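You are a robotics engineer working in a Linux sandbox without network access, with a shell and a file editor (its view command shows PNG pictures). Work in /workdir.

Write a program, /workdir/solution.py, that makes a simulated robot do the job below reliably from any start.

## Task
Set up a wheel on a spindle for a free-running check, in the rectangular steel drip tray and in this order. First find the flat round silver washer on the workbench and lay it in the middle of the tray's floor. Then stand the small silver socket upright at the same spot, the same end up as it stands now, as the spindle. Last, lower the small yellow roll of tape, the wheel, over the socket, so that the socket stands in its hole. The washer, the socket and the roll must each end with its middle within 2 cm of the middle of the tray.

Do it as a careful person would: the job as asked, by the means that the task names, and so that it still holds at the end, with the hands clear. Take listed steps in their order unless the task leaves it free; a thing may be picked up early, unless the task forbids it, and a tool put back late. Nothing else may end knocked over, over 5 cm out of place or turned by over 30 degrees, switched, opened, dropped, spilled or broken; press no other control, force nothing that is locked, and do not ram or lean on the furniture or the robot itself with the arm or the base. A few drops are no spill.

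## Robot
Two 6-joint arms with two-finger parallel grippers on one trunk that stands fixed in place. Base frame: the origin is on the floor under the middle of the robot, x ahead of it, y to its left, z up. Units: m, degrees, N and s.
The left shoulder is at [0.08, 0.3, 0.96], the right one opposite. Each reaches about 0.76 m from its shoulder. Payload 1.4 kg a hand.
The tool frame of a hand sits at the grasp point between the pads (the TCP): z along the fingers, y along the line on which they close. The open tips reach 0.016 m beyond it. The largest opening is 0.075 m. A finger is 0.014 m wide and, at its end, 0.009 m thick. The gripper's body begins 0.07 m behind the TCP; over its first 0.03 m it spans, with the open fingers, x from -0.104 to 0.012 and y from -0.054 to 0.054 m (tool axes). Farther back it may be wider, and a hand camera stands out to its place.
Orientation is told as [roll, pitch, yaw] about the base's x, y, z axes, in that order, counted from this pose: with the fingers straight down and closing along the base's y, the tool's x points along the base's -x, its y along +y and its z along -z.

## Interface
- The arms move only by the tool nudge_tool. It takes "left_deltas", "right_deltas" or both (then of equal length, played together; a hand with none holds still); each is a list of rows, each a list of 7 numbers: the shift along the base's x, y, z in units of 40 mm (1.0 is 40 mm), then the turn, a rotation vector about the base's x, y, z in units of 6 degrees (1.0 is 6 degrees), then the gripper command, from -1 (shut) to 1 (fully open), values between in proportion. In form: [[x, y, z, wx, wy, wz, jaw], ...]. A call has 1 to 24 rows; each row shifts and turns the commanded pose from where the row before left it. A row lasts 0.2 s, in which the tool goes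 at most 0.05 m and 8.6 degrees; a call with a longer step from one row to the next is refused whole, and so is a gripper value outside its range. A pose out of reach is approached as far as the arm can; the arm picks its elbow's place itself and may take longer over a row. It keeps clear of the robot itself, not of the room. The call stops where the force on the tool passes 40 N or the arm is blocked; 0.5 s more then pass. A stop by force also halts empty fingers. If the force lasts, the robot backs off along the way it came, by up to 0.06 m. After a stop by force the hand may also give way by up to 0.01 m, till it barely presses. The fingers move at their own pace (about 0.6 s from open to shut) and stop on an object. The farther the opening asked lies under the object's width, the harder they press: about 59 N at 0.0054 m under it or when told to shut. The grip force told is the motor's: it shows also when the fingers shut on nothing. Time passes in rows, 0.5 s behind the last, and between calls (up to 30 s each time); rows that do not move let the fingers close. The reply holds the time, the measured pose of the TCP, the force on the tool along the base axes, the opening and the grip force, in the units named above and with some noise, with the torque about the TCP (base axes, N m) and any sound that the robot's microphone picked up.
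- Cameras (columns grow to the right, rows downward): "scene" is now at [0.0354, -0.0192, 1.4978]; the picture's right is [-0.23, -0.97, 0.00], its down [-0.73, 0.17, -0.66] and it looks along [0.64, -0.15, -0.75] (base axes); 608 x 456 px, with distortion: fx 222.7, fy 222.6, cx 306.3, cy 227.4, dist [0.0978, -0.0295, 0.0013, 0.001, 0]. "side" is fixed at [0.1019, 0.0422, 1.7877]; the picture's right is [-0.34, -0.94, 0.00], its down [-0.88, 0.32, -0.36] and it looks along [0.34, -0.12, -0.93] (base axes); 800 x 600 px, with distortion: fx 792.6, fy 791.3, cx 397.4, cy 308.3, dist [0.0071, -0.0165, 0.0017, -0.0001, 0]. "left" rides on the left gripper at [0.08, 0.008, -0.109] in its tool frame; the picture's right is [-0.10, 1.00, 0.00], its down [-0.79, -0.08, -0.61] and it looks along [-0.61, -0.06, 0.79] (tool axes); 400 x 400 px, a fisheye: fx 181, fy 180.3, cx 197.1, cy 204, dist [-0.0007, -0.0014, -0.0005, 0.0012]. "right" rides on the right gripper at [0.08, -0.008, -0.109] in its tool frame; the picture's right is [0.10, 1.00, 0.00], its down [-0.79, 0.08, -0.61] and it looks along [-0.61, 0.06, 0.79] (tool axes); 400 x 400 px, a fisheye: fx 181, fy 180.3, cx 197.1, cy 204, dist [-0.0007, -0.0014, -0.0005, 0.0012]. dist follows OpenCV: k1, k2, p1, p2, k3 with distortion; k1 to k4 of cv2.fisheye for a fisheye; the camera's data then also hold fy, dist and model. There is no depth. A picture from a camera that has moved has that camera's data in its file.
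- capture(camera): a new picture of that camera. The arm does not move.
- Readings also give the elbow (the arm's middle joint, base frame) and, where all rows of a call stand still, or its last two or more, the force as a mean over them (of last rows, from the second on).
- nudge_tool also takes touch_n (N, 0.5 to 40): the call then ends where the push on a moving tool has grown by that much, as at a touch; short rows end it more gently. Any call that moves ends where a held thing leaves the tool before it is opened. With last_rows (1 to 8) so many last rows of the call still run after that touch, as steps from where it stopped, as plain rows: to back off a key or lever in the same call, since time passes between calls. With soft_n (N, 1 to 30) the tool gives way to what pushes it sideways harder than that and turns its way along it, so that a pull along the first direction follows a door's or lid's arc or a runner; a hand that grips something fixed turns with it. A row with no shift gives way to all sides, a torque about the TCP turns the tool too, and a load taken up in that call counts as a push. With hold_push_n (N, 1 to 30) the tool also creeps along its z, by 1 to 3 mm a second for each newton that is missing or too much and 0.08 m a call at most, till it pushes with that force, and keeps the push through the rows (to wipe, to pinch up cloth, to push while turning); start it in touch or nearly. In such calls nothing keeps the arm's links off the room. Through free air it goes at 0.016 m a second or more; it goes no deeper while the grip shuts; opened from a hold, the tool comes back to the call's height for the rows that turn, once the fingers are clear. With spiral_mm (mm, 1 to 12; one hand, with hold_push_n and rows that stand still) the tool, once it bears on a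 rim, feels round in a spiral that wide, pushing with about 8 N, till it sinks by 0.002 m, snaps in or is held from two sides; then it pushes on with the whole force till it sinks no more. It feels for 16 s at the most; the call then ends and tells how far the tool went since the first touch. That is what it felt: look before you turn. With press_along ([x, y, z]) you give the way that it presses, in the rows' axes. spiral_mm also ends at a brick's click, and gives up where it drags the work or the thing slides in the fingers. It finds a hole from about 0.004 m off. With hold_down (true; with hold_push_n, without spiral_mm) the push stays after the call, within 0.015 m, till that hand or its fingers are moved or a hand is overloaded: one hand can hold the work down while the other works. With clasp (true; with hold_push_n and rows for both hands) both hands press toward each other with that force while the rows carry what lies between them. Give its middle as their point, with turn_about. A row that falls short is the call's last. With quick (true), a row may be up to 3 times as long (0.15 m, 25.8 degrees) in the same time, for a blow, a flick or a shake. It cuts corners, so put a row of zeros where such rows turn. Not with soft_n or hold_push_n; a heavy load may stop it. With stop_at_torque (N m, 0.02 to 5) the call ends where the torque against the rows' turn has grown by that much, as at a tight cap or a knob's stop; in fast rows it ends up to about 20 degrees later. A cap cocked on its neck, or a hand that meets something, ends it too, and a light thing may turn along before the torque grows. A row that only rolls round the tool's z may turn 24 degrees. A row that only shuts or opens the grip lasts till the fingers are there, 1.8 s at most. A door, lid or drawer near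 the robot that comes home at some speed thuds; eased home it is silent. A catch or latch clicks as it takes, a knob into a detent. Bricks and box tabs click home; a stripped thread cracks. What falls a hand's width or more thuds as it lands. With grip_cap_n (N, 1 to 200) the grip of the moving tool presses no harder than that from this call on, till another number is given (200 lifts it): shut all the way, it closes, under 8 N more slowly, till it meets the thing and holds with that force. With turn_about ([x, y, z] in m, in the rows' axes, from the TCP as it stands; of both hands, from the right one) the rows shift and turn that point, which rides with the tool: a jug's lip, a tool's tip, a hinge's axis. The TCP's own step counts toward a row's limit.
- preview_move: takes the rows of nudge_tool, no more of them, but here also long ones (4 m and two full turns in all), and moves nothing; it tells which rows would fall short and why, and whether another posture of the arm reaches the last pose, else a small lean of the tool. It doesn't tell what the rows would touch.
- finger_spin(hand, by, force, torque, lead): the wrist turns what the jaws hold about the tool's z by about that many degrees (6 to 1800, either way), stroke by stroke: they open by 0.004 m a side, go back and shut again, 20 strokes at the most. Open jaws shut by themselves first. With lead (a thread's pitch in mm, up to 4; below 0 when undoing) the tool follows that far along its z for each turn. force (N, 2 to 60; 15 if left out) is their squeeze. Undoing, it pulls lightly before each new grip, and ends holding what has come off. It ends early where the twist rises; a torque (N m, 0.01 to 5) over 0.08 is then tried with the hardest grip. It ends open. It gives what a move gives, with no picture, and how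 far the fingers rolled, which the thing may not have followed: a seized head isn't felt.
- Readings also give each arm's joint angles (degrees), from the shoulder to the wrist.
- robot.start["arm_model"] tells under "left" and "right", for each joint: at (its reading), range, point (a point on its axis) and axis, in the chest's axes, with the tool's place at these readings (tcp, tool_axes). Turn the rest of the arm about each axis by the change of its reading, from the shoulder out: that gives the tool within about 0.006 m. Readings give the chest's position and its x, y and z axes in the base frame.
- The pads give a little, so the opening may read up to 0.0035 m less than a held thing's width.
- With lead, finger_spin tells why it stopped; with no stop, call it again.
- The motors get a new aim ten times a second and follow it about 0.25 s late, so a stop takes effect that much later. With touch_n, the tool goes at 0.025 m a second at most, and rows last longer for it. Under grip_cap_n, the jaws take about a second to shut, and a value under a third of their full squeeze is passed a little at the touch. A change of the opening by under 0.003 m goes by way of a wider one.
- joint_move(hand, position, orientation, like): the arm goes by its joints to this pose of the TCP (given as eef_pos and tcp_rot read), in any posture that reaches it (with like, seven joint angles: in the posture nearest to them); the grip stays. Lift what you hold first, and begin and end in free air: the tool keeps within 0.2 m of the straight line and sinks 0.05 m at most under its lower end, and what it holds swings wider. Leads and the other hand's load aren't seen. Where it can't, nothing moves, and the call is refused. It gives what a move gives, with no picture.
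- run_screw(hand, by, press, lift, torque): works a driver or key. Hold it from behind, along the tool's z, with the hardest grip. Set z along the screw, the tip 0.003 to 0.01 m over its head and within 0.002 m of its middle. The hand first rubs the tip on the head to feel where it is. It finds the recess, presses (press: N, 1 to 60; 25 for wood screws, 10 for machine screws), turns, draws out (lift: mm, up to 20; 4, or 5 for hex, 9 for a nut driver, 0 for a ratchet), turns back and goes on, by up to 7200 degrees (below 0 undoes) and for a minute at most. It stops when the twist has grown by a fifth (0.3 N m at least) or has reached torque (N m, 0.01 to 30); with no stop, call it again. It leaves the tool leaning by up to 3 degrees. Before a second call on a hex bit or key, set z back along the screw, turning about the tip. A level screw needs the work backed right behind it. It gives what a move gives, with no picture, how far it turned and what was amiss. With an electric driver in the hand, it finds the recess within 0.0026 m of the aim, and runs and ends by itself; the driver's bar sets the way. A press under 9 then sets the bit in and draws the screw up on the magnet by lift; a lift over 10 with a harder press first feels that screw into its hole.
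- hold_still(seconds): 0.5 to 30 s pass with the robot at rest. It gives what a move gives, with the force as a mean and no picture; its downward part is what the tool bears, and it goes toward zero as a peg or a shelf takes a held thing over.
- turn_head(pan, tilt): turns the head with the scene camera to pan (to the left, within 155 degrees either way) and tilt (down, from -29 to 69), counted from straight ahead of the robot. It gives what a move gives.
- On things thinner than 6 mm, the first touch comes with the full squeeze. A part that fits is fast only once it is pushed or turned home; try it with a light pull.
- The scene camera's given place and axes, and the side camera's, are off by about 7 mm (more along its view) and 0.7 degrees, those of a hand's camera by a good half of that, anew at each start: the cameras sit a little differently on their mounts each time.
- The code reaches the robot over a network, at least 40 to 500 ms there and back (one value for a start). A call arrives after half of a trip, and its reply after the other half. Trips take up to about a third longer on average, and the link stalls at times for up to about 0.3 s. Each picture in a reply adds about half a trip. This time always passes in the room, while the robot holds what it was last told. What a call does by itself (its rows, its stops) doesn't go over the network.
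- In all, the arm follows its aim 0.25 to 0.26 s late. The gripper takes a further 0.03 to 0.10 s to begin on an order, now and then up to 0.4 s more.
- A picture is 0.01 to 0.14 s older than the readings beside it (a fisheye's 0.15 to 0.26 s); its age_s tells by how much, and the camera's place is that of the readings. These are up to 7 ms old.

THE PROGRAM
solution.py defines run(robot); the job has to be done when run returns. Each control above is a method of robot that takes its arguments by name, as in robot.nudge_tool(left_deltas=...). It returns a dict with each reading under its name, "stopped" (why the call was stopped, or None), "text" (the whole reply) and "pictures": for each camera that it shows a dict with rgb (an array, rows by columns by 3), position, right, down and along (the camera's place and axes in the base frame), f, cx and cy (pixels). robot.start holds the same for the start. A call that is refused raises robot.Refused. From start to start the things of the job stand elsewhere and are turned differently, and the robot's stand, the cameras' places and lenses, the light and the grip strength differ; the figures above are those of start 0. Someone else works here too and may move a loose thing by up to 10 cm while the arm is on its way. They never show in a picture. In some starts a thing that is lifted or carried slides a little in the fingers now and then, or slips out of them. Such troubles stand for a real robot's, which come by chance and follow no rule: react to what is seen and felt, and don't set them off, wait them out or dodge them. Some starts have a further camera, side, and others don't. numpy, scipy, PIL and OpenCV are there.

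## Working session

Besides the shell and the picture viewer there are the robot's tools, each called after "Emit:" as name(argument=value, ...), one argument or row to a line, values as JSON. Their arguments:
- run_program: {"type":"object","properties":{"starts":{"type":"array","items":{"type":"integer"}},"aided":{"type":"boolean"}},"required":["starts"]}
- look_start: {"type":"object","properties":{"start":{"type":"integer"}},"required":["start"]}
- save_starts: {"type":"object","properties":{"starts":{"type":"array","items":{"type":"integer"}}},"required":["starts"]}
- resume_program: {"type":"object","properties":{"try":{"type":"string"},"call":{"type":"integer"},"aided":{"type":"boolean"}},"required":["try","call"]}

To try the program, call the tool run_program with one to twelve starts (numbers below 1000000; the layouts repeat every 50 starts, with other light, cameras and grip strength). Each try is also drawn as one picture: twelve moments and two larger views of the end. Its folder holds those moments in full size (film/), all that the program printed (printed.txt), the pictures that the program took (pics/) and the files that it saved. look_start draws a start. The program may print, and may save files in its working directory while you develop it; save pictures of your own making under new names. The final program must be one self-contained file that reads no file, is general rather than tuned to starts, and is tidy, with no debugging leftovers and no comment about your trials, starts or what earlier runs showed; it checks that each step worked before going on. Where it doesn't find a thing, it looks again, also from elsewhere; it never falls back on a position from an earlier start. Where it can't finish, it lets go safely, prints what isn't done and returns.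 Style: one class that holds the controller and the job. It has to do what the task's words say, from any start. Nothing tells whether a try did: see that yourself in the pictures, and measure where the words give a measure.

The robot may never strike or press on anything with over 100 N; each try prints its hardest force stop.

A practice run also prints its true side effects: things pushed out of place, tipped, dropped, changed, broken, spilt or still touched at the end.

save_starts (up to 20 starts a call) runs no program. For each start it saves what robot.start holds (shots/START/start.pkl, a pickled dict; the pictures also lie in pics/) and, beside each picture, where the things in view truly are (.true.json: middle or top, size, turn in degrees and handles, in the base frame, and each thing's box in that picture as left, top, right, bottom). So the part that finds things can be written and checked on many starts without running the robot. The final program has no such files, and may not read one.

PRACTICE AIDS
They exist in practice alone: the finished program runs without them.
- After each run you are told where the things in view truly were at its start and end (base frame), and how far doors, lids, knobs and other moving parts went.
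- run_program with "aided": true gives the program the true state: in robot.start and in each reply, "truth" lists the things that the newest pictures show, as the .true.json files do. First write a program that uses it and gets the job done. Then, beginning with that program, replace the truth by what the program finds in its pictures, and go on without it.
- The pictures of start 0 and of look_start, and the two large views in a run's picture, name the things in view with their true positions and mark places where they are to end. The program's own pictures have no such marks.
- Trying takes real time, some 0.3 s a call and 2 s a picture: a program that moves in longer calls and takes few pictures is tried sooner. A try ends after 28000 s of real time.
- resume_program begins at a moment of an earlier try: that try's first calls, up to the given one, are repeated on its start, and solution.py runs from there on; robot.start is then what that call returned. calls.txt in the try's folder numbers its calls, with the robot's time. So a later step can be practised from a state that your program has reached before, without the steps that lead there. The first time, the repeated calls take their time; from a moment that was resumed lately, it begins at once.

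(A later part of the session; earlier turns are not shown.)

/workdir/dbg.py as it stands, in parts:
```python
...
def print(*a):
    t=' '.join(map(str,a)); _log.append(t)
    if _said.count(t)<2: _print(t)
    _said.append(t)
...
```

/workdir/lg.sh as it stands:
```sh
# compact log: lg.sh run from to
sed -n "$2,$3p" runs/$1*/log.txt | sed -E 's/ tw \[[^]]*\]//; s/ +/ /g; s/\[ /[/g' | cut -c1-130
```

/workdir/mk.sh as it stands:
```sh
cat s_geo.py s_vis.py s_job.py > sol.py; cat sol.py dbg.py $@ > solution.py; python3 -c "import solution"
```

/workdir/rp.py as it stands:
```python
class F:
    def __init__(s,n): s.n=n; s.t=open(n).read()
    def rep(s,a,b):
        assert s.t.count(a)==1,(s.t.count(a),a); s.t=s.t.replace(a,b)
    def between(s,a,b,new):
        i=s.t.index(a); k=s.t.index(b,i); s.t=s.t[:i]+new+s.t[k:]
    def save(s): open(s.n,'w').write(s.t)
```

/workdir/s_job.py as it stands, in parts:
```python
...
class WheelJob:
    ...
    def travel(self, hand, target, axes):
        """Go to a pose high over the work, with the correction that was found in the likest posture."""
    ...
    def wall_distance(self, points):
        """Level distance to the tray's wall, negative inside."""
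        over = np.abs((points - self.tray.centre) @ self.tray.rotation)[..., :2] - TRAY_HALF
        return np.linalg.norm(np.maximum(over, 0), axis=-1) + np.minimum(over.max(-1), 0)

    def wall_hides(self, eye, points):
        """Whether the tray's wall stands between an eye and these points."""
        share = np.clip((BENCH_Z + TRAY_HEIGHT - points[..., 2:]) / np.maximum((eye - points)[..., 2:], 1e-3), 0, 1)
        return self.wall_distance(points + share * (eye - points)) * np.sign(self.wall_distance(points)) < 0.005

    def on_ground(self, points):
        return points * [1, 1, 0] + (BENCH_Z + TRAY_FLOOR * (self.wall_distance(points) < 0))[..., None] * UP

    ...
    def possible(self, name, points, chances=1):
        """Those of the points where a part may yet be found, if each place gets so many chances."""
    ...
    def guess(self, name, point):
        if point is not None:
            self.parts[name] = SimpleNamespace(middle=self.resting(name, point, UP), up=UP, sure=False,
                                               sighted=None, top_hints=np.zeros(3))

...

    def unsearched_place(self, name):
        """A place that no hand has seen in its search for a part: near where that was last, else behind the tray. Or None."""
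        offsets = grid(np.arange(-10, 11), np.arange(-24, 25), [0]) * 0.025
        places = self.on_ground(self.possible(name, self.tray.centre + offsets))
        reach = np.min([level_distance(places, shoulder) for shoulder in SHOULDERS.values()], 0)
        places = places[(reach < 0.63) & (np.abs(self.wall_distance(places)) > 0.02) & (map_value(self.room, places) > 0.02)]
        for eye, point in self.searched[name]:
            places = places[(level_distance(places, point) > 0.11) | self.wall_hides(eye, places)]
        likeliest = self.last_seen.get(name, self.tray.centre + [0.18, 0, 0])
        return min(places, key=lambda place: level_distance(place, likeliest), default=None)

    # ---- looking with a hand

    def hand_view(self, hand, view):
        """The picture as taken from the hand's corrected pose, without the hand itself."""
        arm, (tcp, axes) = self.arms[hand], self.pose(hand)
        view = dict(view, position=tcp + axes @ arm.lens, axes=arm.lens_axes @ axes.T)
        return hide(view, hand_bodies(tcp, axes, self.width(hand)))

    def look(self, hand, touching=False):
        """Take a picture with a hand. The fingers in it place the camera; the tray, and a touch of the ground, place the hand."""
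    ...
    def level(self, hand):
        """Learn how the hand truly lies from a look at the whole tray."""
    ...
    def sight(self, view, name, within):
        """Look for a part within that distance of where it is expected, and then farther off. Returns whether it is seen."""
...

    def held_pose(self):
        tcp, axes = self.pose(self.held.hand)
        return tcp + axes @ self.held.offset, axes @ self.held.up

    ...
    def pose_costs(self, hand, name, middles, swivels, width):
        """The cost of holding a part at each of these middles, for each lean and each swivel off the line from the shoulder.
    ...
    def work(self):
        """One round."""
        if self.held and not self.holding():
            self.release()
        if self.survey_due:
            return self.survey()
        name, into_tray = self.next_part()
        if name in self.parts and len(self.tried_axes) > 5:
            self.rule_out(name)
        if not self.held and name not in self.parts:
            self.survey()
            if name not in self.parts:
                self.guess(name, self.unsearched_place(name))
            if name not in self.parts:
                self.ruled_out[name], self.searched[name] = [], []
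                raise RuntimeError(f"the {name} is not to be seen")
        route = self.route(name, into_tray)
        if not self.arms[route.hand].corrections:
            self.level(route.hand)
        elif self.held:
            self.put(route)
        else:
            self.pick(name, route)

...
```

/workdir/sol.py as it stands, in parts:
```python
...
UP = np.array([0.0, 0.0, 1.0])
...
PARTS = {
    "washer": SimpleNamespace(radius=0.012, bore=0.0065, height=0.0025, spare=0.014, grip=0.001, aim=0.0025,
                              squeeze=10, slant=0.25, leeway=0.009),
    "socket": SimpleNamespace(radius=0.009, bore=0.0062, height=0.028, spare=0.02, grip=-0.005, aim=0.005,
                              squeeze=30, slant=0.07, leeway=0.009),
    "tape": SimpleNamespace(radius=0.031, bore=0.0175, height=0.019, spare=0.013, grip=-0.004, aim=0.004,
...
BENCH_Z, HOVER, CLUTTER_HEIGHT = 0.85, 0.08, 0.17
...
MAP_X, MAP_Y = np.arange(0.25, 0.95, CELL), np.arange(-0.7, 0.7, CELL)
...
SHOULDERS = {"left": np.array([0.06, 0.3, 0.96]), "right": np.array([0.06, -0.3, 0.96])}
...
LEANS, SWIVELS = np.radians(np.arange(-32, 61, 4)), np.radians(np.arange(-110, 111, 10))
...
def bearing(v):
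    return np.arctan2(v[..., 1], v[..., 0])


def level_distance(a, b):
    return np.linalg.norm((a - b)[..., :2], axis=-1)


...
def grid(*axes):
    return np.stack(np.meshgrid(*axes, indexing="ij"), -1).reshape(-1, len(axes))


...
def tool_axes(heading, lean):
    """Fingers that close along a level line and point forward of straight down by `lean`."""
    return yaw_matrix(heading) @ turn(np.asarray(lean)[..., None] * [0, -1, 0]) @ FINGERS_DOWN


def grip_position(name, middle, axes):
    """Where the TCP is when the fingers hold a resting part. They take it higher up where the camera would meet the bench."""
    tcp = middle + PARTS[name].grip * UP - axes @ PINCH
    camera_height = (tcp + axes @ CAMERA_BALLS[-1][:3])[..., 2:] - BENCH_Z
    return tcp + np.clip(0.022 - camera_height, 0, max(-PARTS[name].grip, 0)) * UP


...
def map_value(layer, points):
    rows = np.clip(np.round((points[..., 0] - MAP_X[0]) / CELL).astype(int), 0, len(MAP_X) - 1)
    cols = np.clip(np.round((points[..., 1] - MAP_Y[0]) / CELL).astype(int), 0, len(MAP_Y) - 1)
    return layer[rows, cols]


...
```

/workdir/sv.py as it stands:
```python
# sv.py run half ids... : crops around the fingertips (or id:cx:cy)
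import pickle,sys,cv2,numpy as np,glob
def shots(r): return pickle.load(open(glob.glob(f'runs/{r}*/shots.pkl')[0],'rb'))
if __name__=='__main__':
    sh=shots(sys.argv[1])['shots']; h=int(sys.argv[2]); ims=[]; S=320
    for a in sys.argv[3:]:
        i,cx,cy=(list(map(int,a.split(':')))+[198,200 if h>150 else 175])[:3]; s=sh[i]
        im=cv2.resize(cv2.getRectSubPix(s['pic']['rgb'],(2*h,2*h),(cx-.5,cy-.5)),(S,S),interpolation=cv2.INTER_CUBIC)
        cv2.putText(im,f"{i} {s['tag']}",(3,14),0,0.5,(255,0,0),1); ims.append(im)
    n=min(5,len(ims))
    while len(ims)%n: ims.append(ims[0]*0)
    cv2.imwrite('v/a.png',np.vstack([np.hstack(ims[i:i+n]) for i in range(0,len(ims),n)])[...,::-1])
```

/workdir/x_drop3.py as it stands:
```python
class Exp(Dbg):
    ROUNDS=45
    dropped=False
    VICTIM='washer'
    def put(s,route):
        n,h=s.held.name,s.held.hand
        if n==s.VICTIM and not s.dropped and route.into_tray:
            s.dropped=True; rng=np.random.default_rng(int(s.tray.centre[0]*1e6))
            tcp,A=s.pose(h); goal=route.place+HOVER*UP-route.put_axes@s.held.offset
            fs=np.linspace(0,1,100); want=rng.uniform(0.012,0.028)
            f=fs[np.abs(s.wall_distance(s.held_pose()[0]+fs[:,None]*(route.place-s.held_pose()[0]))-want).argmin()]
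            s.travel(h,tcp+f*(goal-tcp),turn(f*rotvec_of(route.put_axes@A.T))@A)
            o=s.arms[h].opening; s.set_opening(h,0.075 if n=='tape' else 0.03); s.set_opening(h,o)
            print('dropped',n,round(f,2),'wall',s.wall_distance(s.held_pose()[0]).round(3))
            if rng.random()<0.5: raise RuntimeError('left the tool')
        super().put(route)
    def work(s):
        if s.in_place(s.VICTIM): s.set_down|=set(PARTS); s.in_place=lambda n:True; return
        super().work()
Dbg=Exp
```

Emit:
run_program(
  starts=[173,223,273,179,229,226],
  aided=true,
)

```text
start 173: the program ran to its end; ended at 121 s after 72 calls; force stops 0; side effects: none; picture: runs/032_start173/film.png
truly, at the start (base frame, m): washer middle [0.647, -0.294, 0.851], turned 143.0 degrees; drip tray top [0.498, -0.204, 0.854], turned -91.0 degrees; socket middle [0.552, 0.017, 0.864], turned 27.0 degrees; insulating tape middle [0.451, 0.287, 0.859], turned 58.0 degrees; drip tray middle [0.498, -0.204, 0.875], turned -91.0 degrees; filter bowl middle [0.74, 0.275, 0.91], turned -90.0 degrees; sponge middle [0.74, 0.42, 0.866]; scouring pad middle [0.745, -0.355, 0.855]
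truly, at the end (base frame, m): washer middle [0.493, -0.205, 0.855], turned 49.0 degrees; drip tray top [0.498, -0.204, 0.854], turned -91.0 degrees; socket middle [0.552, 0.017, 0.864], turned 27.0 degrees; insulating tape middle [0.451, 0.287, 0.859], turned 58.0 degrees
truly, parts that move: sander trigger turns from 0 (shut) to 6 (open) degrees: -0 at the start, -0 to -0 on the way, -0 at the end
dropped washer 0.24 wall 0.012
Setback: the washer is not in the fingers.
Setback: the washer is not where it was expected.
The wheel is on its spindle.

start 223: the program ran to its end; ended at 543 s after 225 calls; force stops 0; side effects: none; picture: runs/032_start223/film.png
truly, at the start (base frame, m): washer middle [0.647, -0.294, 0.851], turned 143.0 degrees; drip tray top [0.498, -0.204, 0.854], turned -91.0 degrees; socket middle [0.552, 0.017, 0.864], turned 27.0 degrees; insulating tape middle [0.451, 0.287, 0.859], turned 58.0 degrees; drip tray middle [0.498, -0.204, 0.875], turned -91.0 degrees; filter bowl middle [0.74, 0.275, 0.91], turned -90.0 degrees; sponge middle [0.74, 0.42, 0.866]; scouring pad middle [0.745, -0.355, 0.855]
truly, at the end (base frame, m): washer middle [0.61, -0.283, 0.851], turned 141.0 degrees; drip tray top [0.498, -0.204, 0.854], turned -91.0 degrees; socket middle [0.552, 0.017, 0.864], turned 27.0 degrees; insulating tape middle [0.451, 0.287, 0.859], turned 58.0 degrees
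truly, parts that move: sander trigger turns from 0 (shut) to 6 (open) degrees: -0 at the start, -0 to -0 on the way, -0 at the end
dropped washer 0.18 wall 0.018
Setback: the washer is not in the fingers.
Setback: the washer is not where it was expected.
Setback: the washer is not where it was expected.
Setback: there is no way to move the washer from where it seems to be.
Setback: there is no way to move the washer from where it seems to be.
Not done. Not in place: washer, socket, tape.

start 273: the program ran to its end; ended at 300 s after 169 calls; force stops 0; side effects: none; picture: runs/032_start273/film.png
truly, at the start (base frame, m): washer middle [0.647, -0.294, 0.851], turned 143.0 degrees; drip tray top [0.498, -0.204, 0.854], turned -91.0 degrees; socket middle [0.552, 0.017, 0.864], turned 27.0 degrees; insulating tape middle [0.451, 0.287, 0.859], turned 58.0 degrees; drip tray middle [0.498, -0.204, 0.875], turned -91.0 degrees; filter bowl middle [0.74, 0.275, 0.91], turned -90.0 degrees; sponge middle [0.74, 0.42, 0.866]; scouring pad middle [0.745, -0.355, 0.855]
truly, at the end (base frame, m): washer middle [0.493, -0.204, 0.855], turned 87.0 degrees; drip tray top [0.498, -0.204, 0.854], turned -91.0 degrees; socket middle [0.552, 0.017, 0.864], turned 27.0 degrees; insulating tape middle [0.451, 0.287, 0.859], turned 58.0 degrees
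truly, parts that move: sander trigger turns from 0 (shut) to 6 (open) degrees: -0 at the start, -0 to -0 on the way, -0 at the end
dropped washer 0.21 wall 0.014
Setback: the washer is not in the fingers.
Setback: the washer is not where it was expected.
Setback: the fingers missed the washer.
Setback: the fingers missed the washer.
The wheel is on its spindle.

start 179: the program ran to its end; ended at 567 s after 276 calls; force stops 0; side effects: none; picture: runs/032_start179/film.png
truly, at the start (base frame, m): washer middle [0.647, -0.333, 0.851], turned -147.0 degrees; drip tray top [0.521, -0.068, 0.854], turned -70.0 degrees; socket middle [0.58, 0.273, 0.864], turned 120.0 degrees; insulating tape middle [0.472, 0.295, 0.859], turned -41.0 degrees; drip tray middle [0.521, -0.068, 0.875], turned -70.0 degrees; filter bowl middle [0.74, 0.275, 0.91], turned -90.0 degrees; scouring pad middle [0.745, -0.355, 0.855]; sponge middle [0.74, 0.42, 0.866]; metal sleeve middle [0.74, -0.135, 0.905], turned -78.0 degrees; metal sleeve middle [0.8, -0.225, 0.905], turned -88.0 degrees
truly, at the end (base frame, m): washer middle [0.464, -0.446, 0.851], turned 116.0 degrees; drip tray top [0.522, -0.056, 0.854], turned -68.0 degrees; socket middle [0.58, 0.273, 0.864], turned 120.0 degrees; insulating tape middle [0.472, 0.295, 0.859], turned -41.0 degrees
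truly, parts that move: sander trigger turns from 0 (shut) to 6 (open) degrees: -0 at the start, -0 to -0 on the way, -0 at the end
Setback: the washer is no longer where it was.
dropped washer 0.29 wall 0.021
Setback: the washer is not in the fingers.
Setback: the washer is not where it was expected.
Setback: the washer is not where it was expected.
Setback: there is no way to move the washer from where it seems to be.
Setback: there is no way to move the washer from where it seems to be.
Setback: the right hand did not get where it was sent.
Setback: the right hand did not get where it was sent.
Setback: the right hand met something on its way down.
Not done. Not in place: washer, socket, tape.

start 229: the program ran to its end; ended at 605 s after 266 calls; force stops 0; side effects: none; picture: runs/032_start229/film.png
truly, at the start (base frame, m): washer middle [0.647, -0.333, 0.851], turned -147.0 degrees; drip tray top [0.521, -0.068, 0.854], turned -70.0 degrees; socket middle [0.58, 0.273, 0.864], turned 120.0 degrees; insulating tape middle [0.472, 0.295, 0.859], turned -41.0 degrees; drip tray middle [0.521, -0.068, 0.875], turned -70.0 degrees; filter bowl middle [0.74, 0.275, 0.91], turned -90.0 degrees; scouring pad middle [0.745, -0.355, 0.855]; sponge middle [0.74, 0.42, 0.866]; metal sleeve middle [0.74, -0.135, 0.905], turned -78.0 degrees; metal sleeve middle [0.8, -0.225, 0.905], turned -88.0 degrees
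truly, at the end (base frame, m): washer middle [0.512, -0.051, 0.855], turned -109.0 degrees; drip tray top [0.511, -0.049, 0.854], turned -71.0 degrees; socket middle [0.58, 0.273, 0.864], turned 120.0 degrees; insulating tape middle [0.472, 0.295, 0.859], turned -41.0 degrees
truly, parts that move: sander trigger turns from 0 (shut) to 6 (open) degrees: -0 at the start, -0 to -0 on the way, -0 at the end
Setback: the fingers missed the washer.
dropped washer 0.47 wall 0.019
Setback: the washer is not in the fingers.
Setback: the washer is not where it was expected.
Setback: the washer is not where it was expected.
Setback: there is no way to move the washer from where it seems to be.
Setback: there is no way to move the washer from where it seems to be.
Setback: the right hand did not get where it was sent.
Setback: the right hand did not get where it was sent.
The wheel is on its spindle.

start 226: the program ran to its end; ended at 524 s after 217 calls; force stops 0; side effects: none; picture: runs/032_start226/film.png
truly, at the start (base frame, m): washer middle [0.656, -0.312, 0.851], turned 166.0 degrees; drip tray top [0.514, -0.094, 0.854], turned -89.0 degrees; socket middle [0.572, 0.229, 0.864], turned 132.0 degrees; insulating tape middle [0.506, 0.116, 0.859], turned 71.0 degrees; drip tray middle [0.514, -0.094, 0.875], turned -89.0 degrees; filter bowl middle [0.74, 0.275, 0.91], turned -90.0 degrees; scouring pad middle [0.745, -0.355, 0.855]; sponge middle [0.74, 0.42, 0.866]; metal sleeve middle [0.74, -0.135, 0.905], turned -78.0 degrees; metal sleeve middle [0.8, -0.225, 0.905], turned -88.0 degrees
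truly, at the end (base frame, m): washer middle [0.511, -0.091, 0.855], turned -39.0 degrees; drip tray top [0.515, -0.09, 0.854], turned -88.0 degrees; socket middle [0.572, 0.229, 0.864], turned 132.0 degrees; insulating tape middle [0.506, 0.116, 0.859], turned 71.0 degrees
truly, parts that move: sander trigger turns from 0 (shut) to 6 (open) degrees: -0 at the start, -0 to -0 on the way, -0 at the end
dropped washer 0.27 wall 0.019
Setback: the washer is not in the fingers.
Setback: the washer is not where it was expected.
Setback: the washer is not where it was expected.
Setback: there is no way to move the washer from where it seems to be.
Setback: there is no way to move the washer from where it seems to be.
The wheel is on its spindle.
```

```bash
cd /workdir && for s in 226 229; do echo == $s; sh lg.sh 032_start$s 1 600 | sed -n '/dropped/,$p' | grep 'washer r0\|Setback\|route\|sink\|follow' | grep -v "not where it was exp" | awk '/route/{r=$0;next}{if(r)print r; r=""; print}' | cut -c1-105 | head -52; done
```

```text
== 226
Setback: the washer is not in the fingers.
[36] washer r0.015 q 0.06 0.16 NONE [510.6 -97.5 855.2] 
[36] route washer right cost 0.2 head/lean 24/24 34/24 tray
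[39] washer r0.04 q 0.12 0.17 NONE [510.6 -97.5 855.2] 
[46] route washer right cost 5.6 head/lean 77/28 24/24 tray
[49] washer r0.04 q 0.15 0.20 NONE [461.4 1.1 855.2] 
[55] route washer right cost 5.0 head/lean 54/8 23/24 tray
[58] washer r0.04 q 0.14 0.20 NONE [466.7 -202.0 855.2] 
[65] route washer right cost 12.3 head/lean 20/52 4/36 tray
[68] washer r0.04 q 0.06 0.15 NONE [585.6 -0.8 855.2] 
[75] route washer right cost 7.0 head/lean 2/48 14/32 tray
[78] washer r0.04 q 0.09 0.13 NONE [386.2 -99.0 851.2] 
[85] route washer right cost 7.2 head/lean 3/36 13/32 tray
[88] washer r0.04 q 0.12 0.20 NONE [591.8 -176.8 855.2] 
Setback: there is no way to move the washer from where it seems to be.
Setback: there is no way to move the washer from where it seems to be.
Setback: there is no way to move the washer from where it seems to be.
Setback: there is no way to move the washer from where it seems to be.
Setback: there is no way to move the washer from where it seems to be.
Setback: there is no way to move the washer from where it seems to be.
[113] route washer right cost 28.5 head/lean 4/40 14/32 tray
[118] washer r0.04 q 0.06 0.09 NONE [659.8 -152.4 851.2] 
[125] route washer right cost 74.5 head/lean -4/40 14/32 tray
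[128] washer r0.04 q 0.11 0.11 NONE [661.4 -123.7 851.2] 
Setback: there is no way to move the washer from where it seems to be.
[137] route washer left cost 16.7 head/lean -77/32 -12/44 tray
[140] washer r0.04 q 0.11 0.16 NONE [512.6 73.2 851.2] 
[147] route washer right cost 26.4 head/lean 2/40 14/32 tray
[150] washer r0.04 q 0.04 0.16 NONE [661.6 -173.2 851.2] 
Setback: there is no way to move the washer from where it seems to be.
[160] route washer right cost 9.1 head/lean -5/48 14/32 tray
[163] washer r0.04 q 0.15 0.11 NONE [387.9 24.1 851.2] 
[170] route washer right cost 26.2 head/lean -0/40 14/32 tray
[173] washer r0.04 q 0.07 0.58 [618.3 -259.8 851.2] 
[173] route washer right cost 19.8 head/lean 64/52 4/36 tray
[177] washer r0.04 q 0.61 [616.3 -257.5 851.2] 
[179] washer follow q 0.44 0.44 [616.1 -256.1 851.2] 
[188] sink True at [-1.0 -1.4 0.2] short [1.4 -3.4 2.8]
[189] washer follow q 0.50 [615.7 -254.7 851.2] 
[201] sink True at [0.2 0.7 1.8] short [3.7 2.9 2.4]
[202] washer follow q 0.51 [616.4 -254.5 851.2] 
[205] route washer right cost 2.3 head/lean - 4/36 tray
[213] sink False at [-0.7 -0.2 -0.4] short [-1.0 -0.9]
[216] washer r0.015 q 0.70 [508.5 -98.6 855.2] err [1.2 0.9 0.2] tilt 180
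== 229
Setback: the washer is not in the fingers.
[67] washer r0.015 q 0.12 0.14 NONE [528.2 -63.5 855.2] err [-74.8 141.0 4.2] tilt 0
[67] route washer right cost 0.7 head/lean 7/24 7/24 tray
[70] washer r0.04 q 0.17 0.17 NONE [528.2 -63.5 855.2] err [-74.8 141.0 4.2] tilt 0
[76] route washer right cost 10.0 head/lean 99/48 27/36 tray
[79] washer r0.04 q 0.14 0.17 NONE [471.3 31.4 855.2] err [-128.7 237.6 4.2] tilt 0
[86] route washer right cost 8.5 head/lean 18/40 27/32 tray
[89] washer r0.04 q 0.10 0.14 NONE [626.7 -117.1 855.2] err [21.3 87.6 4.2] tilt 0
[96] route washer right cost 12.0 head/lean -67/48 27/36 tray
[99] washer r0.04 q 0.16 0.15 NONE [524.2 -192.4 855.2] err [-78.9 12.5 4.2] tilt 0
Setback: there is no way to move the washer from where it seems to be.
[108] route washer right cost 6.0 head/lean 21/48 27/36 tray
[111] washer r0.04 q 0.10 0.17 NONE [401.4 -91.9 851.2] err [-203.6 112.7 0.2] tilt 0
Setback: there is no way to move the washer from where it seems to be.
Setback: there is no way to move the washer from where it seems to be.
[123] route washer left cost 13.9 head/lean -69/48 2/44 tray
[126] washer r0.04 q 0.13 0.19 NONE [450.8 82.5 851.2] err [-153.9 287.5 0.2] tilt 0
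[132] route washer right cost 30.9 head/lean -101/-20 -10/-0 RELAY [480.0 -300.0 851.2]
[139] washer r0.04 q 0.74 [604.6 -205.0 851.2] err [1.3 -0.1 0.2] tilt 0
Setback: the right hand did not get where it was sent.
[145] route washer right cost 43.7 head/lean -100/-24 -20/-0 RELAY [480.0 -300.0 851.2]
[153] washer r0.04 q 0.88 [598.9 -211.6 851.2] err [0.1 -0.4 0.2] tilt 0
Setback: the right hand did not get where it was sent.
[159] route washer right cost 41.3 head/lean -101/-20 -20/-0 RELAY [480.0 -300.0 851.2]
[163] washer r0.04 q 0.92 [598.9 -211.4 851.2] err [0.1 -0.2 0.2] tilt 0
Setback: the right hand did not get where it was sent.
[169] route washer right cost 44.3 head/lean -101/-20 -20/-0 RELAY [480.0 -300.0 851.2]
[173] washer r0.04 q 0.81 [587.7 -217.4 851.2] err [-11.1 -6.3 0.2] tilt 0
Setback: the right hand did not get where it was sent.
[179] route washer right cost 25.6 head/lean -91/-8 17/20 tray
[183] washer r0.04 q 0.83 [617.0 -224.0 851.2] err [1.0 -2.8 0.2] tilt 0
[183] route washer right cost 9.2 head/lean 38/44 27/32 tray
[188] washer r0.04 q 0.51 [613.8 -225.6 851.2] err [-2.2 -4.4 0.2] tilt 0
[190] washer follow q 0.46 0.46 [610.3 -227.5 851.2] err [-5.8 -6.3 0.2] tilt 0
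[199] sink True at [1.4 -0.9 1.6] short [4.8 1.7]
[200] washer follow q 0.44 0.44 [607.6 -228.8 851.2] err [-8.5 -7.6 0.2] tilt 0
[208] sink True at [0.1 0.7 0.5] short [2.0 -3.4 2.2]
[209] washer follow q 0.46 0.46 [606.7 -227.8 851.2] err [-9.4 -6.6 0.2] tilt 0
[212] route washer right cost 1.0 head/lean - 27/32 tray
[225] sink False at [3.3 1.2 0.9] short [-1.0 0.5 1.8]
[228] washer r0.015 q 0.49 [533.5 -65.9 855.2] err [2.1 2.3 0.2] tilt 0
[228] route washer right cost 0.3 head/lean 26/28 27/28 tray
[231] washer r0.04 q 0.52 [531.9 -67.0 855.2] err [0.5 1.2 0.2] tilt 0
[233] washer follow q 0.64 [533.1 -64.7 855.2] err [1.7 3.5 0.2] tilt 0
[240] sink True at [0.5 -0.6 1.1] short [0.6 -0.3 2.5]
[241] washer follow q 0.51 [530.0 -65.3 855.2] err [-1.4 2.8 0.2] tilt 0
[250] sink True at [0.3 0.5 0.9] short [0.6 0.6 0.3 2.8]
[251] washer follow q 0.56 [529.0 -63.5 855.2] err [-2.5 5.7 0.2] tilt 0
[254] route washer right cost 0.1 head/lean - 27/28 tray
[262] sink False at [0.7 0.3 0.9] short [-1.3 -0.5 1.8]
[265] washer r0.015 q 0.54 [527.1 -67.6 855.2] err [1.7 1.7 0.2] tilt 0
```

```bash
cd /workdir && cat pl.py pj.py | head -30; python3 pl.py 032_start229 139 145 | cut -c1-200; python3 pj.py 032_start229 139 145 | cut -c1-200
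```

```text
import pickle,sys,numpy as np,sol as S
np.set_printoptions(precision=1,suppress=True,linewidth=200,sign=' ',floatmode='fixed')
d=pickle.load(open(f'/workdir/runs/{sys.argv[1]}/shots.pkl','rb'))
for p in d['plays']:
    if int(sys.argv[2])<=p[0]<=int(sys.argv[3]):
        print(p[0],'cmd',(p[2][:,:3].sum(0)*1e3),'lead',p[2][0,:3]*1e3,'at',p[4][0]*1e3,'made',(p[4][0]-p[3][0])*1e3,'rot',np.degrees(S.rotvec_of(p[4][1]@p[3][1].T)),'F',p[5],'stretch %.3f'%S.arm_joints(p[1],*p[4])[1])
import pickle,sys,numpy as np,sol as S
np.set_printoptions(precision=1,suppress=True,linewidth=200,sign=' ',floatmode='fixed')
d=pickle.load(open(f'/workdir/runs/{sys.argv[1]}/shots.pkl','rb'))
acc={}
for p in d['plays']:
    a=acc.setdefault(p[1],[p[3][0].copy(),p[3][1].copy()])
    for r in p[2]: a[0]=a[0]+r[:3]; a[1]=S.turn(r[3:])@a[1]
    if p[6+1]: acc[p[1]]=[p[4][0].copy(),p[4][1].copy()]
    if int(sys.argv[2])<=p[0]<=int(sys.argv[3]):
        q,st=S.arm_joints(p[1],*p[4]); c,sc=S.arm_joints(p[1],*a)
        print(p[0],'cmd',p[2][:,:3].sum(0)*1e3,'made',(p[4][0]-p[3][0])*1e3,'q',np.degrees(q[1:4]),'cmd-q',np.degrees(c-q)[1:4],'Fz',p[5][2],'%.3f %.3f'%(st,sc))
140 cmd [ 16.7   7.1 -56.1] lead [ 0.0  0.2  0.5] at [ 592.8 -215.2  923.5] made [ 15.7   7.8 -25.0] rot [ 7.5  4.1  1.8] F [-5.1, -0.9, 6.7] stretch 0.508
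142 cmd [-11.7  -4.0  42.7] lead [ 1.2 -1.9 13.0] at [ 584.4 -218.2  928.6] made [-8.4 -3.0  5.3] rot [-0.3 -3.0 -0.1] F [12.2, -1.1, 4.4] stretch 0.491
143 cmd [-93.8 135.0  40.5] lead [ 1.5  1.8 -0.9] at [487.9 -83.7 965.7] made [-96.5 134.5  37.1] rot [-37.4 -42.1 120.4] F [4.2, 1.5, 0.8] stretch 0.485
144 cmd [ 0.9 -1.5  4.4] lead [-0.3 -0.2  0.1] at [489.9 -84.7 972.1] made [ 2.0 -1.0  6.4] rot [ 1.1 -4.3 -0.1] F [5.4, 2.9, 2.5] stretch 0.473
140 cmd [ 16.7   7.1 -56.1] made [ 15.7   7.8 -25.0] q [ 60.2  34.9  79.1] cmd-q [-17.4  39.9 -30.8] Fz 6.7 0.508 0.445
142 cmd [-11.7  -4.0  42.7] made [-8.4 -3.0  5.3] q [ 51.8  49.9  69.7] cmd-q [-18.1  32.8 -25.6] Fz 4.4 0.491 0.426
143 cmd [-93.8 135.0  40.5] made [-96.5 134.5  37.1] q [ 40.0  53.6  66.3] cmd-q [ 3.8 -5.6 10.9] Fz 0.8 0.485 0.493
144 cmd [ 0.9 -1.5  4.4] made [ 2.0 -1.0  6.4] q [ 35.0  61.2  59.4] cmd-q [ 3.0 -3.6  9.8] Fz 2.5 0.473 0.479
```

```bash
cd /workdir && python3 - <<'EOF'
from rp import F
j=F('s_job.py')
j.between('    def unsearched_place(self, name):','    # ---- looking with a hand','')
j.rep('''    def wall_hides(self, eye, points):
        """Whether the tray's wall stands between an eye and these points."""''','''    def wall_hides(self, eye, points, margin=0.005):
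        """Whether the tray's wall stands between an eye and these points, or nearly so."""''')
j.rep('''np.sign(self.wall_distance(points)) < 0.005
''','''np.sign(self.wall_distance(points)) < margin
''')
j.rep('''    def held_pose(self):
''','''    def in_view(self, eye, point, places):
        """Which of the places a hand's camera shows well when it is aimed at a point."""
        return (level_distance(places, point + (eye - point) / 4) < 0.1) & ~self.wall_hides(eye, places, 0.011)

    def lookout(self, name):
        """The pose from which a hand sees the most of the places where a lost part is likely and none has looked yet."""
        places, stops = (self.on_ground(grid(MAP_X[::k], MAP_Y[::k], [0])) for k in (3, 9))
        places = self.possible(name, places[(map_value(self.room, places) > 0.02) & (np.abs(self.wall_distance(places)) > 0.012)])
        for eye, point in self.searched[name]:
            places = places[~self.in_view(eye, point, places)]
        head = np.array(self.robot.start["pictures"]["scene"]["position"])
        odds = np.exp(-level_distance(places, self.last_seen.get(name, self.tray.centre)) / 0.15)
        odds *= 1 + 6 * self.wall_hides(head, places, 0.02)
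        best, swivels = SimpleNamespace(gain=0), SWIVELS[2::3]
        for hand, shoulder in SHOULDERS.items():
            costs = self.pose_costs(hand, name, stops + HOVER * UP, swivels, 2 * PARTS[name].radius)
            for stop, swivel in np.argwhere(costs.min(1) < 8):
                lean = costs[stop, :, swivel].argmin()
                axes = tool_axes(bearing(stops[stop] - shoulder) + swivels[swivel], LEANS[lean])
                tcp = grip_position(name, stops[stop] + HOVER * UP, axes)
                gain = odds @ self.in_view(tcp + axes @ self.arms[hand].lens, stops[stop], places) / (6 + costs[stop, lean, swivel])
                if gain > best.gain:
                    best = SimpleNamespace(gain=gain, hand=hand, tcp=tcp, axes=axes, point=stops[stop])
        if not best.gain:
            self.ruled_out[name], self.searched[name] = [], []
            raise RuntimeError(f"the {name} is not to be seen")
        return best

    def search(self, name):
        """Look with a hand for a part that the head does not see."""
        lookout = self.lookout(name)
        self.searched[name].append((lookout.tcp + lookout.axes @ self.arms[lookout.hand].lens, lookout.point))
        self.level(lookout.hand)
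        self.travel(lookout.hand, lookout.tcp, lookout.axes)
        view = self.look(lookout.hand)
        self.guess(name, lookout.point)
        if not self.sight(view, name, 0.04):
            del self.parts[name]
            raise RuntimeError(f"the {name} has not been found yet")

    def held_pose(self):
''')
j.rep('''                self.guess(name, self.unsearched_place(name))
            if name not in self.parts:
                self.ruled_out[name], self.searched[name] = [], []
                raise RuntimeError(f"the {name} is not to be seen")
''','''                return self.search(name)
''')
j.save()
EOF
sh mk.sh x_drop3.py; cat > q2.py <<'EOF'
import sys,time,numpy as np,sol as S,cm
from types import SimpleNamespace as NS
from sv import shots
i=[k for k,d in enumerate(cm.D) if d[0].endswith('start'+sys.argv[1])][0]
j,v=cm.job(i); s=shots('032_start226')['shots'][1]; j.arms=s['after']['arms']; j.tried_axes=[]; j.searched={n:[] for n in S.PARTS}; j.parts.pop('washer',None)
j.robot.start={'pictures':{'scene':cm.D[i][1]}}
print(j.tray.centre.round(3),np.degrees(S.bearing(j.tray.rotation[:,0])).round())
for k in range(40):
    t=time.time()
    try: L=j.lookout('washer')
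    except RuntimeError as e: print(e); break
    j.searched['washer'].append((L.tcp+L.axes@j.arms[L.hand].lens,L.point)); A=L.axes
    print(k,L.hand[0],L.point[:2].round(2),'%.0f/%.0f'%(np.degrees(S.bearing(np.cross(A[:,1],S.UP))),np.degrees(np.arctan2(-A[2,0],-A[2,2]))),'gain %.2f %.1fs'%(L.gain,time.time()-t),end=' | ' if k%3<2 else '\n')
EOF
python3 q2.py 73
```

```text
[ 0.511 -0.199  0.85 ] 89.0
0 r [ 0.48 -0.16] 49/24 gain 31.68 6.2s | 1 r [ 0.52 -0.38] -10/28 gain 15.56 5.8s | 2 r [ 0.66 -0.34] 26/56 gain 7.65 5.4s
3 r [ 0.57 -0.16] 15/36 gain 6.86 5.6s | 4 r [ 0.52 -0.29] -29/28 gain 4.95 5.5s | 5 l [ 0.61 -0.02] -31/56 gain 3.94 5.7s
6 l [ 0.43 -0.02] -41/32 gain 2.93 5.6s | 7 r [ 0.39 -0.25] 9/20 gain 2.21 5.5s | 8 l [0.52 0.16] -17/28 gain 1.95 5.6s
9 r [ 0.52 -0.56] -30/36 gain 1.72 5.3s | 10 l [ 0.66 -0.02] -29/60 gain 1.50 5.3s | 11 r [ 0.39 -0.07] 95/20 gain 1.27 5.2s
12 r [ 0.66 -0.52] -20/56 gain 0.93 5.3s | 13 l [0.61 0.16] -15/44 gain 0.71 5.0s | 14 r [ 0.39 -0.43] -22/20 gain 0.50 5.1s
15 l [0.61 0.34] 4/40 gain 0.50 5.2s | 16 r [ 0.57 -0.11] 20/40 gain 0.40 4.7s | 17 r [ 0.57 -0.29] 1/36 gain 0.33 4.9s
18 r [ 0.57 -0.65] -35/52 gain 0.33 5.1s | 19 l [0.48 0.43] 17/20 gain 0.28 4.7s | 20 l [0.61 0.52] 21/48 gain 0.12 4.6s
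21 l [0.66 0.16] -14/52 gain 0.10 4.8s | 22 r [ 0.7  -0.52] -19/60 gain 0.10 4.6s | 23 l [0.43 0.2 ] -15/20 gain 0.09 4.4s
24 r [ 0.66 -0.61] -28/60 gain 0.08 4.5s | 25 l [0.48 0.61] 36/36 gain 0.08 4.4s | 26 r [ 0.39 -0.7 ] -51/36 gain 0.07 4.3s
27 l [0.43 0.07] -32/20 gain 0.06 4.3s | 28 l [0.66 0.34] 3/48 gain 0.05 4.3s | 29 l [0.66 0.61] 27/60 gain 0.03 4.2s
30 r [ 0.66 -0.25] 35/52 gain 0.02 4.3s | 31 r [ 0.7  -0.16] 12/60 gain 0.02 4.2s | 32 l [0.43 0.25] -8/20 gain 0.02 4.2s
33 r [ 0.61 -0.7 ] -36/60 gain 0.01 4.2s | 34 l [0.66 0.47] 16/56 gain 0.01 4.1s | 35 l [0.52 0.7 ] 41/52 gain 0.01 4.1s
36 l [0.66 0.29] -1/48 gain 0.01 4.2s | 37 l [0.39 0.61] 43/24 gain 0.00 4.1s | 38 l [0.61 0.7 ] 36/60 gain 0.00 4.1s
39 l [0.34 0.65] 51/24 gain 0.00 4.2s | 
```

```bash
cd /workdir && python3 - <<'EOF'
from rp import F
j=F('s_job.py')
j.rep('''        places, stops = (self.on_ground(grid(MAP_X[::k], MAP_Y[::k], [0])) for k in (3, 9))
        places = self.possible(name, places[(map_value(self.room, places) > 0.02) & (np.abs(self.wall_distance(places)) > 0.012)])
''','''        places, stops = (self.possible(name, self.on_ground(grid(MAP_X[::k], MAP_Y[::k], [0]))) for k in (3, 9))
        places = places[(map_value(self.room, places) > 0.02) & (np.abs(self.wall_distance(places)) > 0.012)]
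''')
j.save()
EOF
sh mk.sh x_drop3.py
```

```text
(no output)
```

Emit:
run_program(
  starts=[223,273,179,229,226,180],
  aided=true,
)

```text
start 223: the program ran to its end; ended at 1085 s after 401 calls; force stops 0; side effects: none; picture: runs/033_start223/film.png
truly, at the start (base frame, m): washer middle [0.647, -0.294, 0.851], turned 143.0 degrees; drip tray top [0.498, -0.204, 0.854], turned -91.0 degrees; socket middle [0.552, 0.017, 0.864], turned 27.0 degrees; insulating tape middle [0.451, 0.287, 0.859], turned 58.0 degrees; drip tray middle [0.498, -0.204, 0.875], turned -91.0 degrees; filter bowl middle [0.74, 0.275, 0.91], turned -90.0 degrees; sponge middle [0.74, 0.42, 0.866]; scouring pad middle [0.745, -0.355, 0.855]
truly, at the end (base frame, m): washer middle [0.632, -0.279, 0.851], turned 144.0 degrees; drip tray top [0.498, -0.204, 0.854], turned -91.0 degrees; socket middle [0.552, 0.017, 0.864], turned 27.0 degrees; insulating tape middle [0.451, 0.287, 0.859], turned 58.0 degrees
truly, parts that move: sander trigger turns from 0 (shut) to 6 (open) degrees: -0 at the start, -0 to -0 on the way, -0 at the end; ultrasonic bath timer knob turns from 0 (shut) to 270 (open) degrees: 0 at the start, 0 to 0 on the way, 0 at the end; tare key slides from 0 (shut) to 2 (open) mm: -0 at the start, -0 to -0 on the way, -0 at the end
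dropped washer 0.24 wall 0.014
Setback: the washer is not in the fingers.
Setback: the washer is not where it was expected.
Setback: the washer has not been found yet.
Setback: the washer has not been found yet.
Setback: the washer is not where it was expected.
Not done. Not in place: washer, socket, tape.

start 273: the program ran to its end; ended at 1030 s after 401 calls; force stops 0; side effects: none; picture: runs/033_start273/film.png
truly, at the start (base frame, m): washer middle [0.647, -0.294, 0.851], turned 143.0 degrees; drip tray top [0.498, -0.204, 0.854], turned -91.0 degrees; socket middle [0.552, 0.017, 0.864], turned 27.0 degrees; insulating tape middle [0.451, 0.287, 0.859], turned 58.0 degrees; drip tray middle [0.498, -0.204, 0.875], turned -91.0 degrees; filter bowl middle [0.74, 0.275, 0.91], turned -90.0 degrees; sponge middle [0.74, 0.42, 0.866]; scouring pad middle [0.745, -0.355, 0.855]
truly, at the end (base frame, m): washer middle [0.593, -0.349, 0.851], turned 168.0 degrees; drip tray top [0.49, -0.197, 0.854], turned -93.0 degrees; socket middle [0.552, 0.017, 0.864], turned 27.0 degrees; insulating tape middle [0.451, 0.287, 0.859], turned 58.0 degrees
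truly, parts that move: sander trigger turns from 0 (shut) to 6 (open) degrees: -0 at the start, -0 to -0 on the way, -0 at the end; ultrasonic bath timer knob turns from 0 (shut) to 270 (open) degrees: 0 at the start, 0 to 0 on the way, 0 at the end; tare key slides from 0 (shut) to 2 (open) mm: -0 at the start, -0 to -0 on the way, -0 at the end
Setback: the washer is not where it was expected.
Setback: the fingers missed the washer.
Setback: the washer is not where it was expected.
Setback: the fingers missed the washer.
Setback: the washer has not been found yet.
Setback: the washer has not been found yet.
Setback: the washer is no longer where it was.
Setback: the washer is no longer where it was.
Not done. Not in place: washer, socket, tape.

start 179: the program ran to its end; ended at 192 s after 112 calls; force stops 0; side effects: none; picture: runs/033_start179/film.png
truly, at the start (base frame, m): washer middle [0.647, -0.333, 0.851], turned -147.0 degrees; drip tray top [0.521, -0.068, 0.854], turned -70.0 degrees; socket middle [0.58, 0.273, 0.864], turned 120.0 degrees; insulating tape middle [0.472, 0.295, 0.859], turned -41.0 degrees; drip tray middle [0.521, -0.068, 0.875], turned -70.0 degrees; filter bowl middle [0.74, 0.275, 0.91], turned -90.0 degrees; scouring pad middle [0.745, -0.355, 0.855]; sponge middle [0.74, 0.42, 0.866]; metal sleeve middle [0.74, -0.135, 0.905], turned -78.0 degrees; metal sleeve middle [0.8, -0.225, 0.905], turned -88.0 degrees
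truly, at the end (base frame, m): washer middle [0.522, -0.068, 0.855], turned 153.0 degrees; drip tray top [0.521, -0.068, 0.854], turned -70.0 degrees; socket middle [0.58, 0.273, 0.864], turned 120.0 degrees; insulating tape middle [0.472, 0.295, 0.859], turned -41.0 degrees
truly, parts that move: sander trigger turns from 0 (shut) to 6 (open) degrees: -0 at the start, -0 to -0 on the way, -0 at the end
Setback: the fingers missed the washer.
dropped washer 0.43 wall 0.025
Setback: the washer is not in the fingers.
Setback: the washer is not where it was expected.
The wheel is on its spindle.

start 229: the program ran to its end; ended at 1277 s after 488 calls; force stops 0; side effects: none; picture: runs/033_start229/film.png
truly, at the start (base frame, m): washer middle [0.647, -0.333, 0.851], turned -147.0 degrees; drip tray top [0.521, -0.068, 0.854], turned -70.0 degrees; socket middle [0.58, 0.273, 0.864], turned 120.0 degrees; insulating tape middle [0.472, 0.295, 0.859], turned -41.0 degrees; drip tray middle [0.521, -0.068, 0.875], turned -70.0 degrees; filter bowl middle [0.74, 0.275, 0.91], turned -90.0 degrees; scouring pad middle [0.745, -0.355, 0.855]; sponge middle [0.74, 0.42, 0.866]; metal sleeve middle [0.74, -0.135, 0.905], turned -78.0 degrees; metal sleeve middle [0.8, -0.225, 0.905], turned -88.0 degrees
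truly, at the end (base frame, m): washer middle [0.594, -0.206, 0.851], turned -146.0 degrees; drip tray top [0.515, -0.054, 0.854], turned -70.0 degrees; socket middle [0.58, 0.273, 0.864], turned 120.0 degrees; insulating tape middle [0.472, 0.295, 0.859], turned -41.0 degrees
truly, parts that move: sander trigger turns from 0 (shut) to 6 (open) degrees: -0 at the start, -0 to -0 on the way, -0 at the end; ultrasonic bath timer knob turns from 0 (shut) to 270 (open) degrees: 0 at the start, 0 to 0 on the way, 0 at the end; tare key slides from 0 (shut) to 2 (open) mm: -0 at the start, -0 to -0 on the way, -0 at the end
dropped washer 0.46 wall 0.022
Setback: the washer is not in the fingers.
Setback: the washer is not where it was expected.
Setback: the right hand did not get where it was sent.
Setback: the fingers missed the washer.
Setback: the fingers missed the washer.
Setback: the washer has not been found yet.
Setback: the fingers did not come down around the washer.
Setback: there is no way to move the washer from where it seems to be.
Setback: the washer has not been found yet.
Not done. Not in place: washer, socket, tape.

start 226: the program ran to its end; ended at 360 s after 200 calls; force stops 0; side effects: none; picture: runs/033_start226/film.png
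truly, at the start (base frame, m): washer middle [0.656, -0.312, 0.851], turned 166.0 degrees; drip tray top [0.514, -0.094, 0.854], turned -89.0 degrees; socket middle [0.572, 0.229, 0.864], turned 132.0 degrees; insulating tape middle [0.506, 0.116, 0.859], turned 71.0 degrees; drip tray middle [0.514, -0.094, 0.875], turned -89.0 degrees; filter bowl middle [0.74, 0.275, 0.91], turned -90.0 degrees; scouring pad middle [0.745, -0.355, 0.855]; sponge middle [0.74, 0.42, 0.866]; metal sleeve middle [0.74, -0.135, 0.905], turned -78.0 degrees; metal sleeve middle [0.8, -0.225, 0.905], turned -88.0 degrees
truly, at the end (base frame, m): washer middle [0.494, -0.087, 0.855], turned -151.0 degrees; drip tray top [0.496, -0.086, 0.854], turned -94.0 degrees; socket middle [0.572, 0.229, 0.864], turned 132.0 degrees; insulating tape middle [0.506, 0.116, 0.859], turned 71.0 degrees
truly, parts that move: sander trigger turns from 0 (shut) to 6 (open) degrees: -0 at the start, -0 to -0 on the way, -0 at the end
dropped washer 0.27 wall 0.016
Setback: the washer is not in the fingers.
Setback: the washer is not where it was expected.
Setback: the right hand did not get where it was sent.
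Setback: the right hand met something on its way down.
Setback: the fingers did not come down around the washer.
The wheel is on its spindle.

start 180: the program ran to its end; ended at 270 s after 138 calls; force stops 0; side effects: none; picture: runs/033_start180/film.png
truly, at the start (base frame, m): washer middle [0.661, -0.37, 0.851], turned 154.0 degrees; drip tray top [0.54, -0.1, 0.854], turned -90.0 degrees; socket middle [0.645, 0.068, 0.864], turned -84.0 degrees; insulating tape middle [0.585, 0.244, 0.859], turned 165.0 degrees; filter bowl middle [0.74, 0.275, 0.91], turned -90.0 degrees; sponge middle [0.74, 0.42, 0.866]; drip tray middle [0.54, -0.1, 0.875], turned -90.0 degrees
truly, at the end (base frame, m): washer middle [0.539, -0.101, 0.855], turned 107.0 degrees; drip tray top [0.54, -0.099, 0.854], turned -90.0 degrees; socket middle [0.645, 0.068, 0.864], turned -84.0 degrees; insulating tape middle [0.585, 0.244, 0.859], turned 165.0 degrees
truly, parts that move: sander trigger turns from 0 (shut) to 6 (open) degrees: -0 at the start, -0 to -0 on the way, -0 at the end
Setback: the fingers missed the washer.
Setback: the right hand met something on its way down.
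Setback: the washer is not where it was expected.
dropped washer 0.4 wall 0.027
Setback: the washer is not in the fingers.
Setback: the washer is not where it was expected.
Setback: the washer has not been found yet.
The wheel is on its spindle.
```

```bash
cd /workdir && sh lg.sh 033_start273 1 75 | grep -v 'tape \[\|socket \[' | cut -c1-112
```

```text
[6] survey tray [508.9 -197.9 850.0] 88.3
[6] washer [517.0 -440.0 851.2] err [-139.9 -150.4 0.2] tilt 0
[6] route washer right cost 0.0 head/lean -17/20 13/20 tray
[9] #1 r [489.6 -197.6 975.2] b [9.1 6.6 5.3] w 75.2 tray 0.89 0.86 
[9] route washer right cost 0.0 head/lean -17/20 13/20 tray
[12] #2 r [515.4 -439.5 942.9] b [9.1 5.3 1.5] w 38.0 tray 0.87 0.42 
[12] washer r0.04 q 0.14 0.14 NONE [517.0 -440.0 851.2] err [-139.9 -150.4 0.2] tilt 0
Setback: the washer is not where it was expected.
[16] survey tray [510.6 -199.5 850.0] 88.3
[16] washer [664.0 -290.0 851.2] err [5.5 1.3 0.2] tilt 0
[16] route washer right cost 11.7 head/lean 1/36 13/32 tray
[18] #4 r [496.0 -204.6 975.0] b [12.0 4.3 4.3] w 38.0 tray 0.89 0.87 
[18] route washer right cost 11.2 head/lean 1/36 13/32 tray
[21] #5 r [650.6 -289.6 953.6] b [12.4 4.3 4.6] w 38.0 tray 0.83 0.34 
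[21] washer r0.04 q 0.60 [662.3 -291.8 851.2] err [3.7 -0.5 0.2] tilt 0
[23] #6 r [656.7 -289.8 887.2] b [12.4 4.3 4.6] w 38.0 tray 0.80 0.29 
[23] washer follow q [662.3 -291.8 851.2] err [32.6 71.1 0.2] tilt 0
[33] sink True at [0.2 -0.0 1.7] short [0.4 -0.7 2.2]
[34] #7 r [656.8 -292.0 867.0] b [12.4 4.3 3.2] w 38.0 TOUCH -1.4
[34] washer follow q [662.3 -291.8 851.2] err [32.6 71.1 0.2] tilt 0
[35] shut: w 13.2 F 0.1
[38] #8 r [647.9 -292.1 948.4] b [12.7 4.0 3.6] w 38.1 tray 0.80 0.35 
[38] washer r0.015 q 0.02 0.30 NONE [663.3 -291.4 851.2] err [33.6 71.6 0.2] tilt 0
Setback: the fingers missed the washer.
[39] route washer right cost 14.2 head/lean 1/36 13/28 tray
[41] #9 r [647.4 -292.1 950.2] b [12.3 4.4 4.4] w 38.1 tray 0.80 0.35 
[41] washer r0.04 q -0.01 0.32 NONE [663.3 -291.4 851.2] err [33.6 71.6 0.2] tilt 0
Setback: the washer is not where it was expected.
[45] survey tray [504.5 -196.7 850.0] 88.3
[48] #11 r [479.9 -195.1 973.4] b [5.9 8.1 4.0] w 38.1 tray 0.89 0.87 
[50] #12 r [603.5 -342.3 943.3] b [6.9 8.5 2.7] w 38.1 tray 0.88 0.55 
[50] washer r0.04 q 0.54 [626.8 -357.1 851.2] err [3.3 3.0 0.2] tilt 0
[50] route washer right cost 14.4 head/lean -16/32 13/28 tray
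[53] #13 r [619.9 -356.4 949.5] b [5.9 8.1 4.0] w 38.1 tray 0.85 0.25 
[53] washer r0.04 q 0.79 [634.7 -358.6 851.2] err [11.2 1.6 0.2] tilt 0
[55] #14 r [632.3 -357.6 884.8] b [5.9 8.1 11.4] w 38.1 tray 0.83 0.17 
[55] washer follow q [634.7 -358.6 851.2] err [11.2 1.6 0.2] tilt 0
[60] sink True at [0.4 0.1 8.3] short [3.9]
[61] #15 r [630.7 -357.2 867.2] b [5.9 8.1 3.2] w 38.3 TOUCH -8.2
[61] washer follow q [634.7 -358.6 851.2] err [11.2 1.6 0.2] tilt 0
[62] shut: w 14.1 F 0.1
[65] #16 r [618.1 -355.0 936.7] b [5.9 8.1 3.2] w 38.1 tray 0.80 0.24 
[65] washer r0.015 q 0.04 0.65 [605.8 -352.4 851.2] err [8.2 0.4 0.2] tilt 0
Setback: the fingers missed the washer.
[66] route washer right cost 23.3 head/lean -45/32 13/28 tray
[70] #17 r [599.1 -348.5 946.4] b [5.9 8.1 4.0] w 38.1 tray 0.89 0.25 
[70] washer r0.04 q 0.19 0.16 NONE [605.8 -352.4 851.2] err [8.2 0.4 0.2] tilt 0
[72] #18 r [603.0 -348.5 881.6] b [5.9 8.1 4.0] w 38.1 tray 0.80 0.19 
[72] washer follow q [605.8 -352.4 851.2] err [8.2 0.4 0.2] tilt 0
[81] sink True at [4.5 -0.1 1.9] short [3.0 1.1 2.3 2.5]
[82] #19 r [607.1 -349.2 867.2] b [5.9 8.1 2.2] w 38.1 TOUCH -1.8
[82] washer follow q [605.8 -352.4 851.2] err [4.5 -1.2 0.2] tilt 0
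[91] sink True at [0.6 -0.1 0.2] short [-0.7 -2.5 3.4]
[92] #20 r [603.2 -349.2 867.3] b [5.9 8.1 2.2] w 38.2 TOUCH -0.1
[92] washer follow q [605.8 -352.4 851.2] err [2.5 -0.2 0.2] tilt 0
[93] shut: w 4.6 F 0.1
[96] #21 r [593.7 -349.1 937.0] b [5.9 8.1 2.2] w 37.8 tray 0.85 0.24 
[96] washer r0.015 q 0.10 0.18 NONE [613.5 -354.8 851.2] err [1.5 -5.6 0.2] tilt 0
Setback: the fingers missed the washer.
[97] route washer right cost 23.2 head/lean -46/32 13/28 tray
[101] #22 r [602.4 -350.5 953.7] b [5.9 8.1 4.0] w 37.8 tray 0.86 0.22 
[101] washer r0.04 q 0.10 0.16 NONE [613.5 -354.8 851.2] err [1.5 -5.6 0.2] tilt 0
Setback: the washer is not where it was expected.
[105] survey tray [501.0 -192.5 850.0] 87.0
[108] #24 r [482.8 -191.3 976.7] b [9.5 7.2 4.2] w 37.8 tray 0.89 0.85 
[110] #25 r [472.5 -202.6 948.3] b [8.6 9.0 3.2] w 37.8 tray 0.86 0.78 
[110] washer r0.04 q 0.09 0.13 NONE [475.0 -205.0 855.2] err [-129.9 142.5 4.2] tilt 0
```

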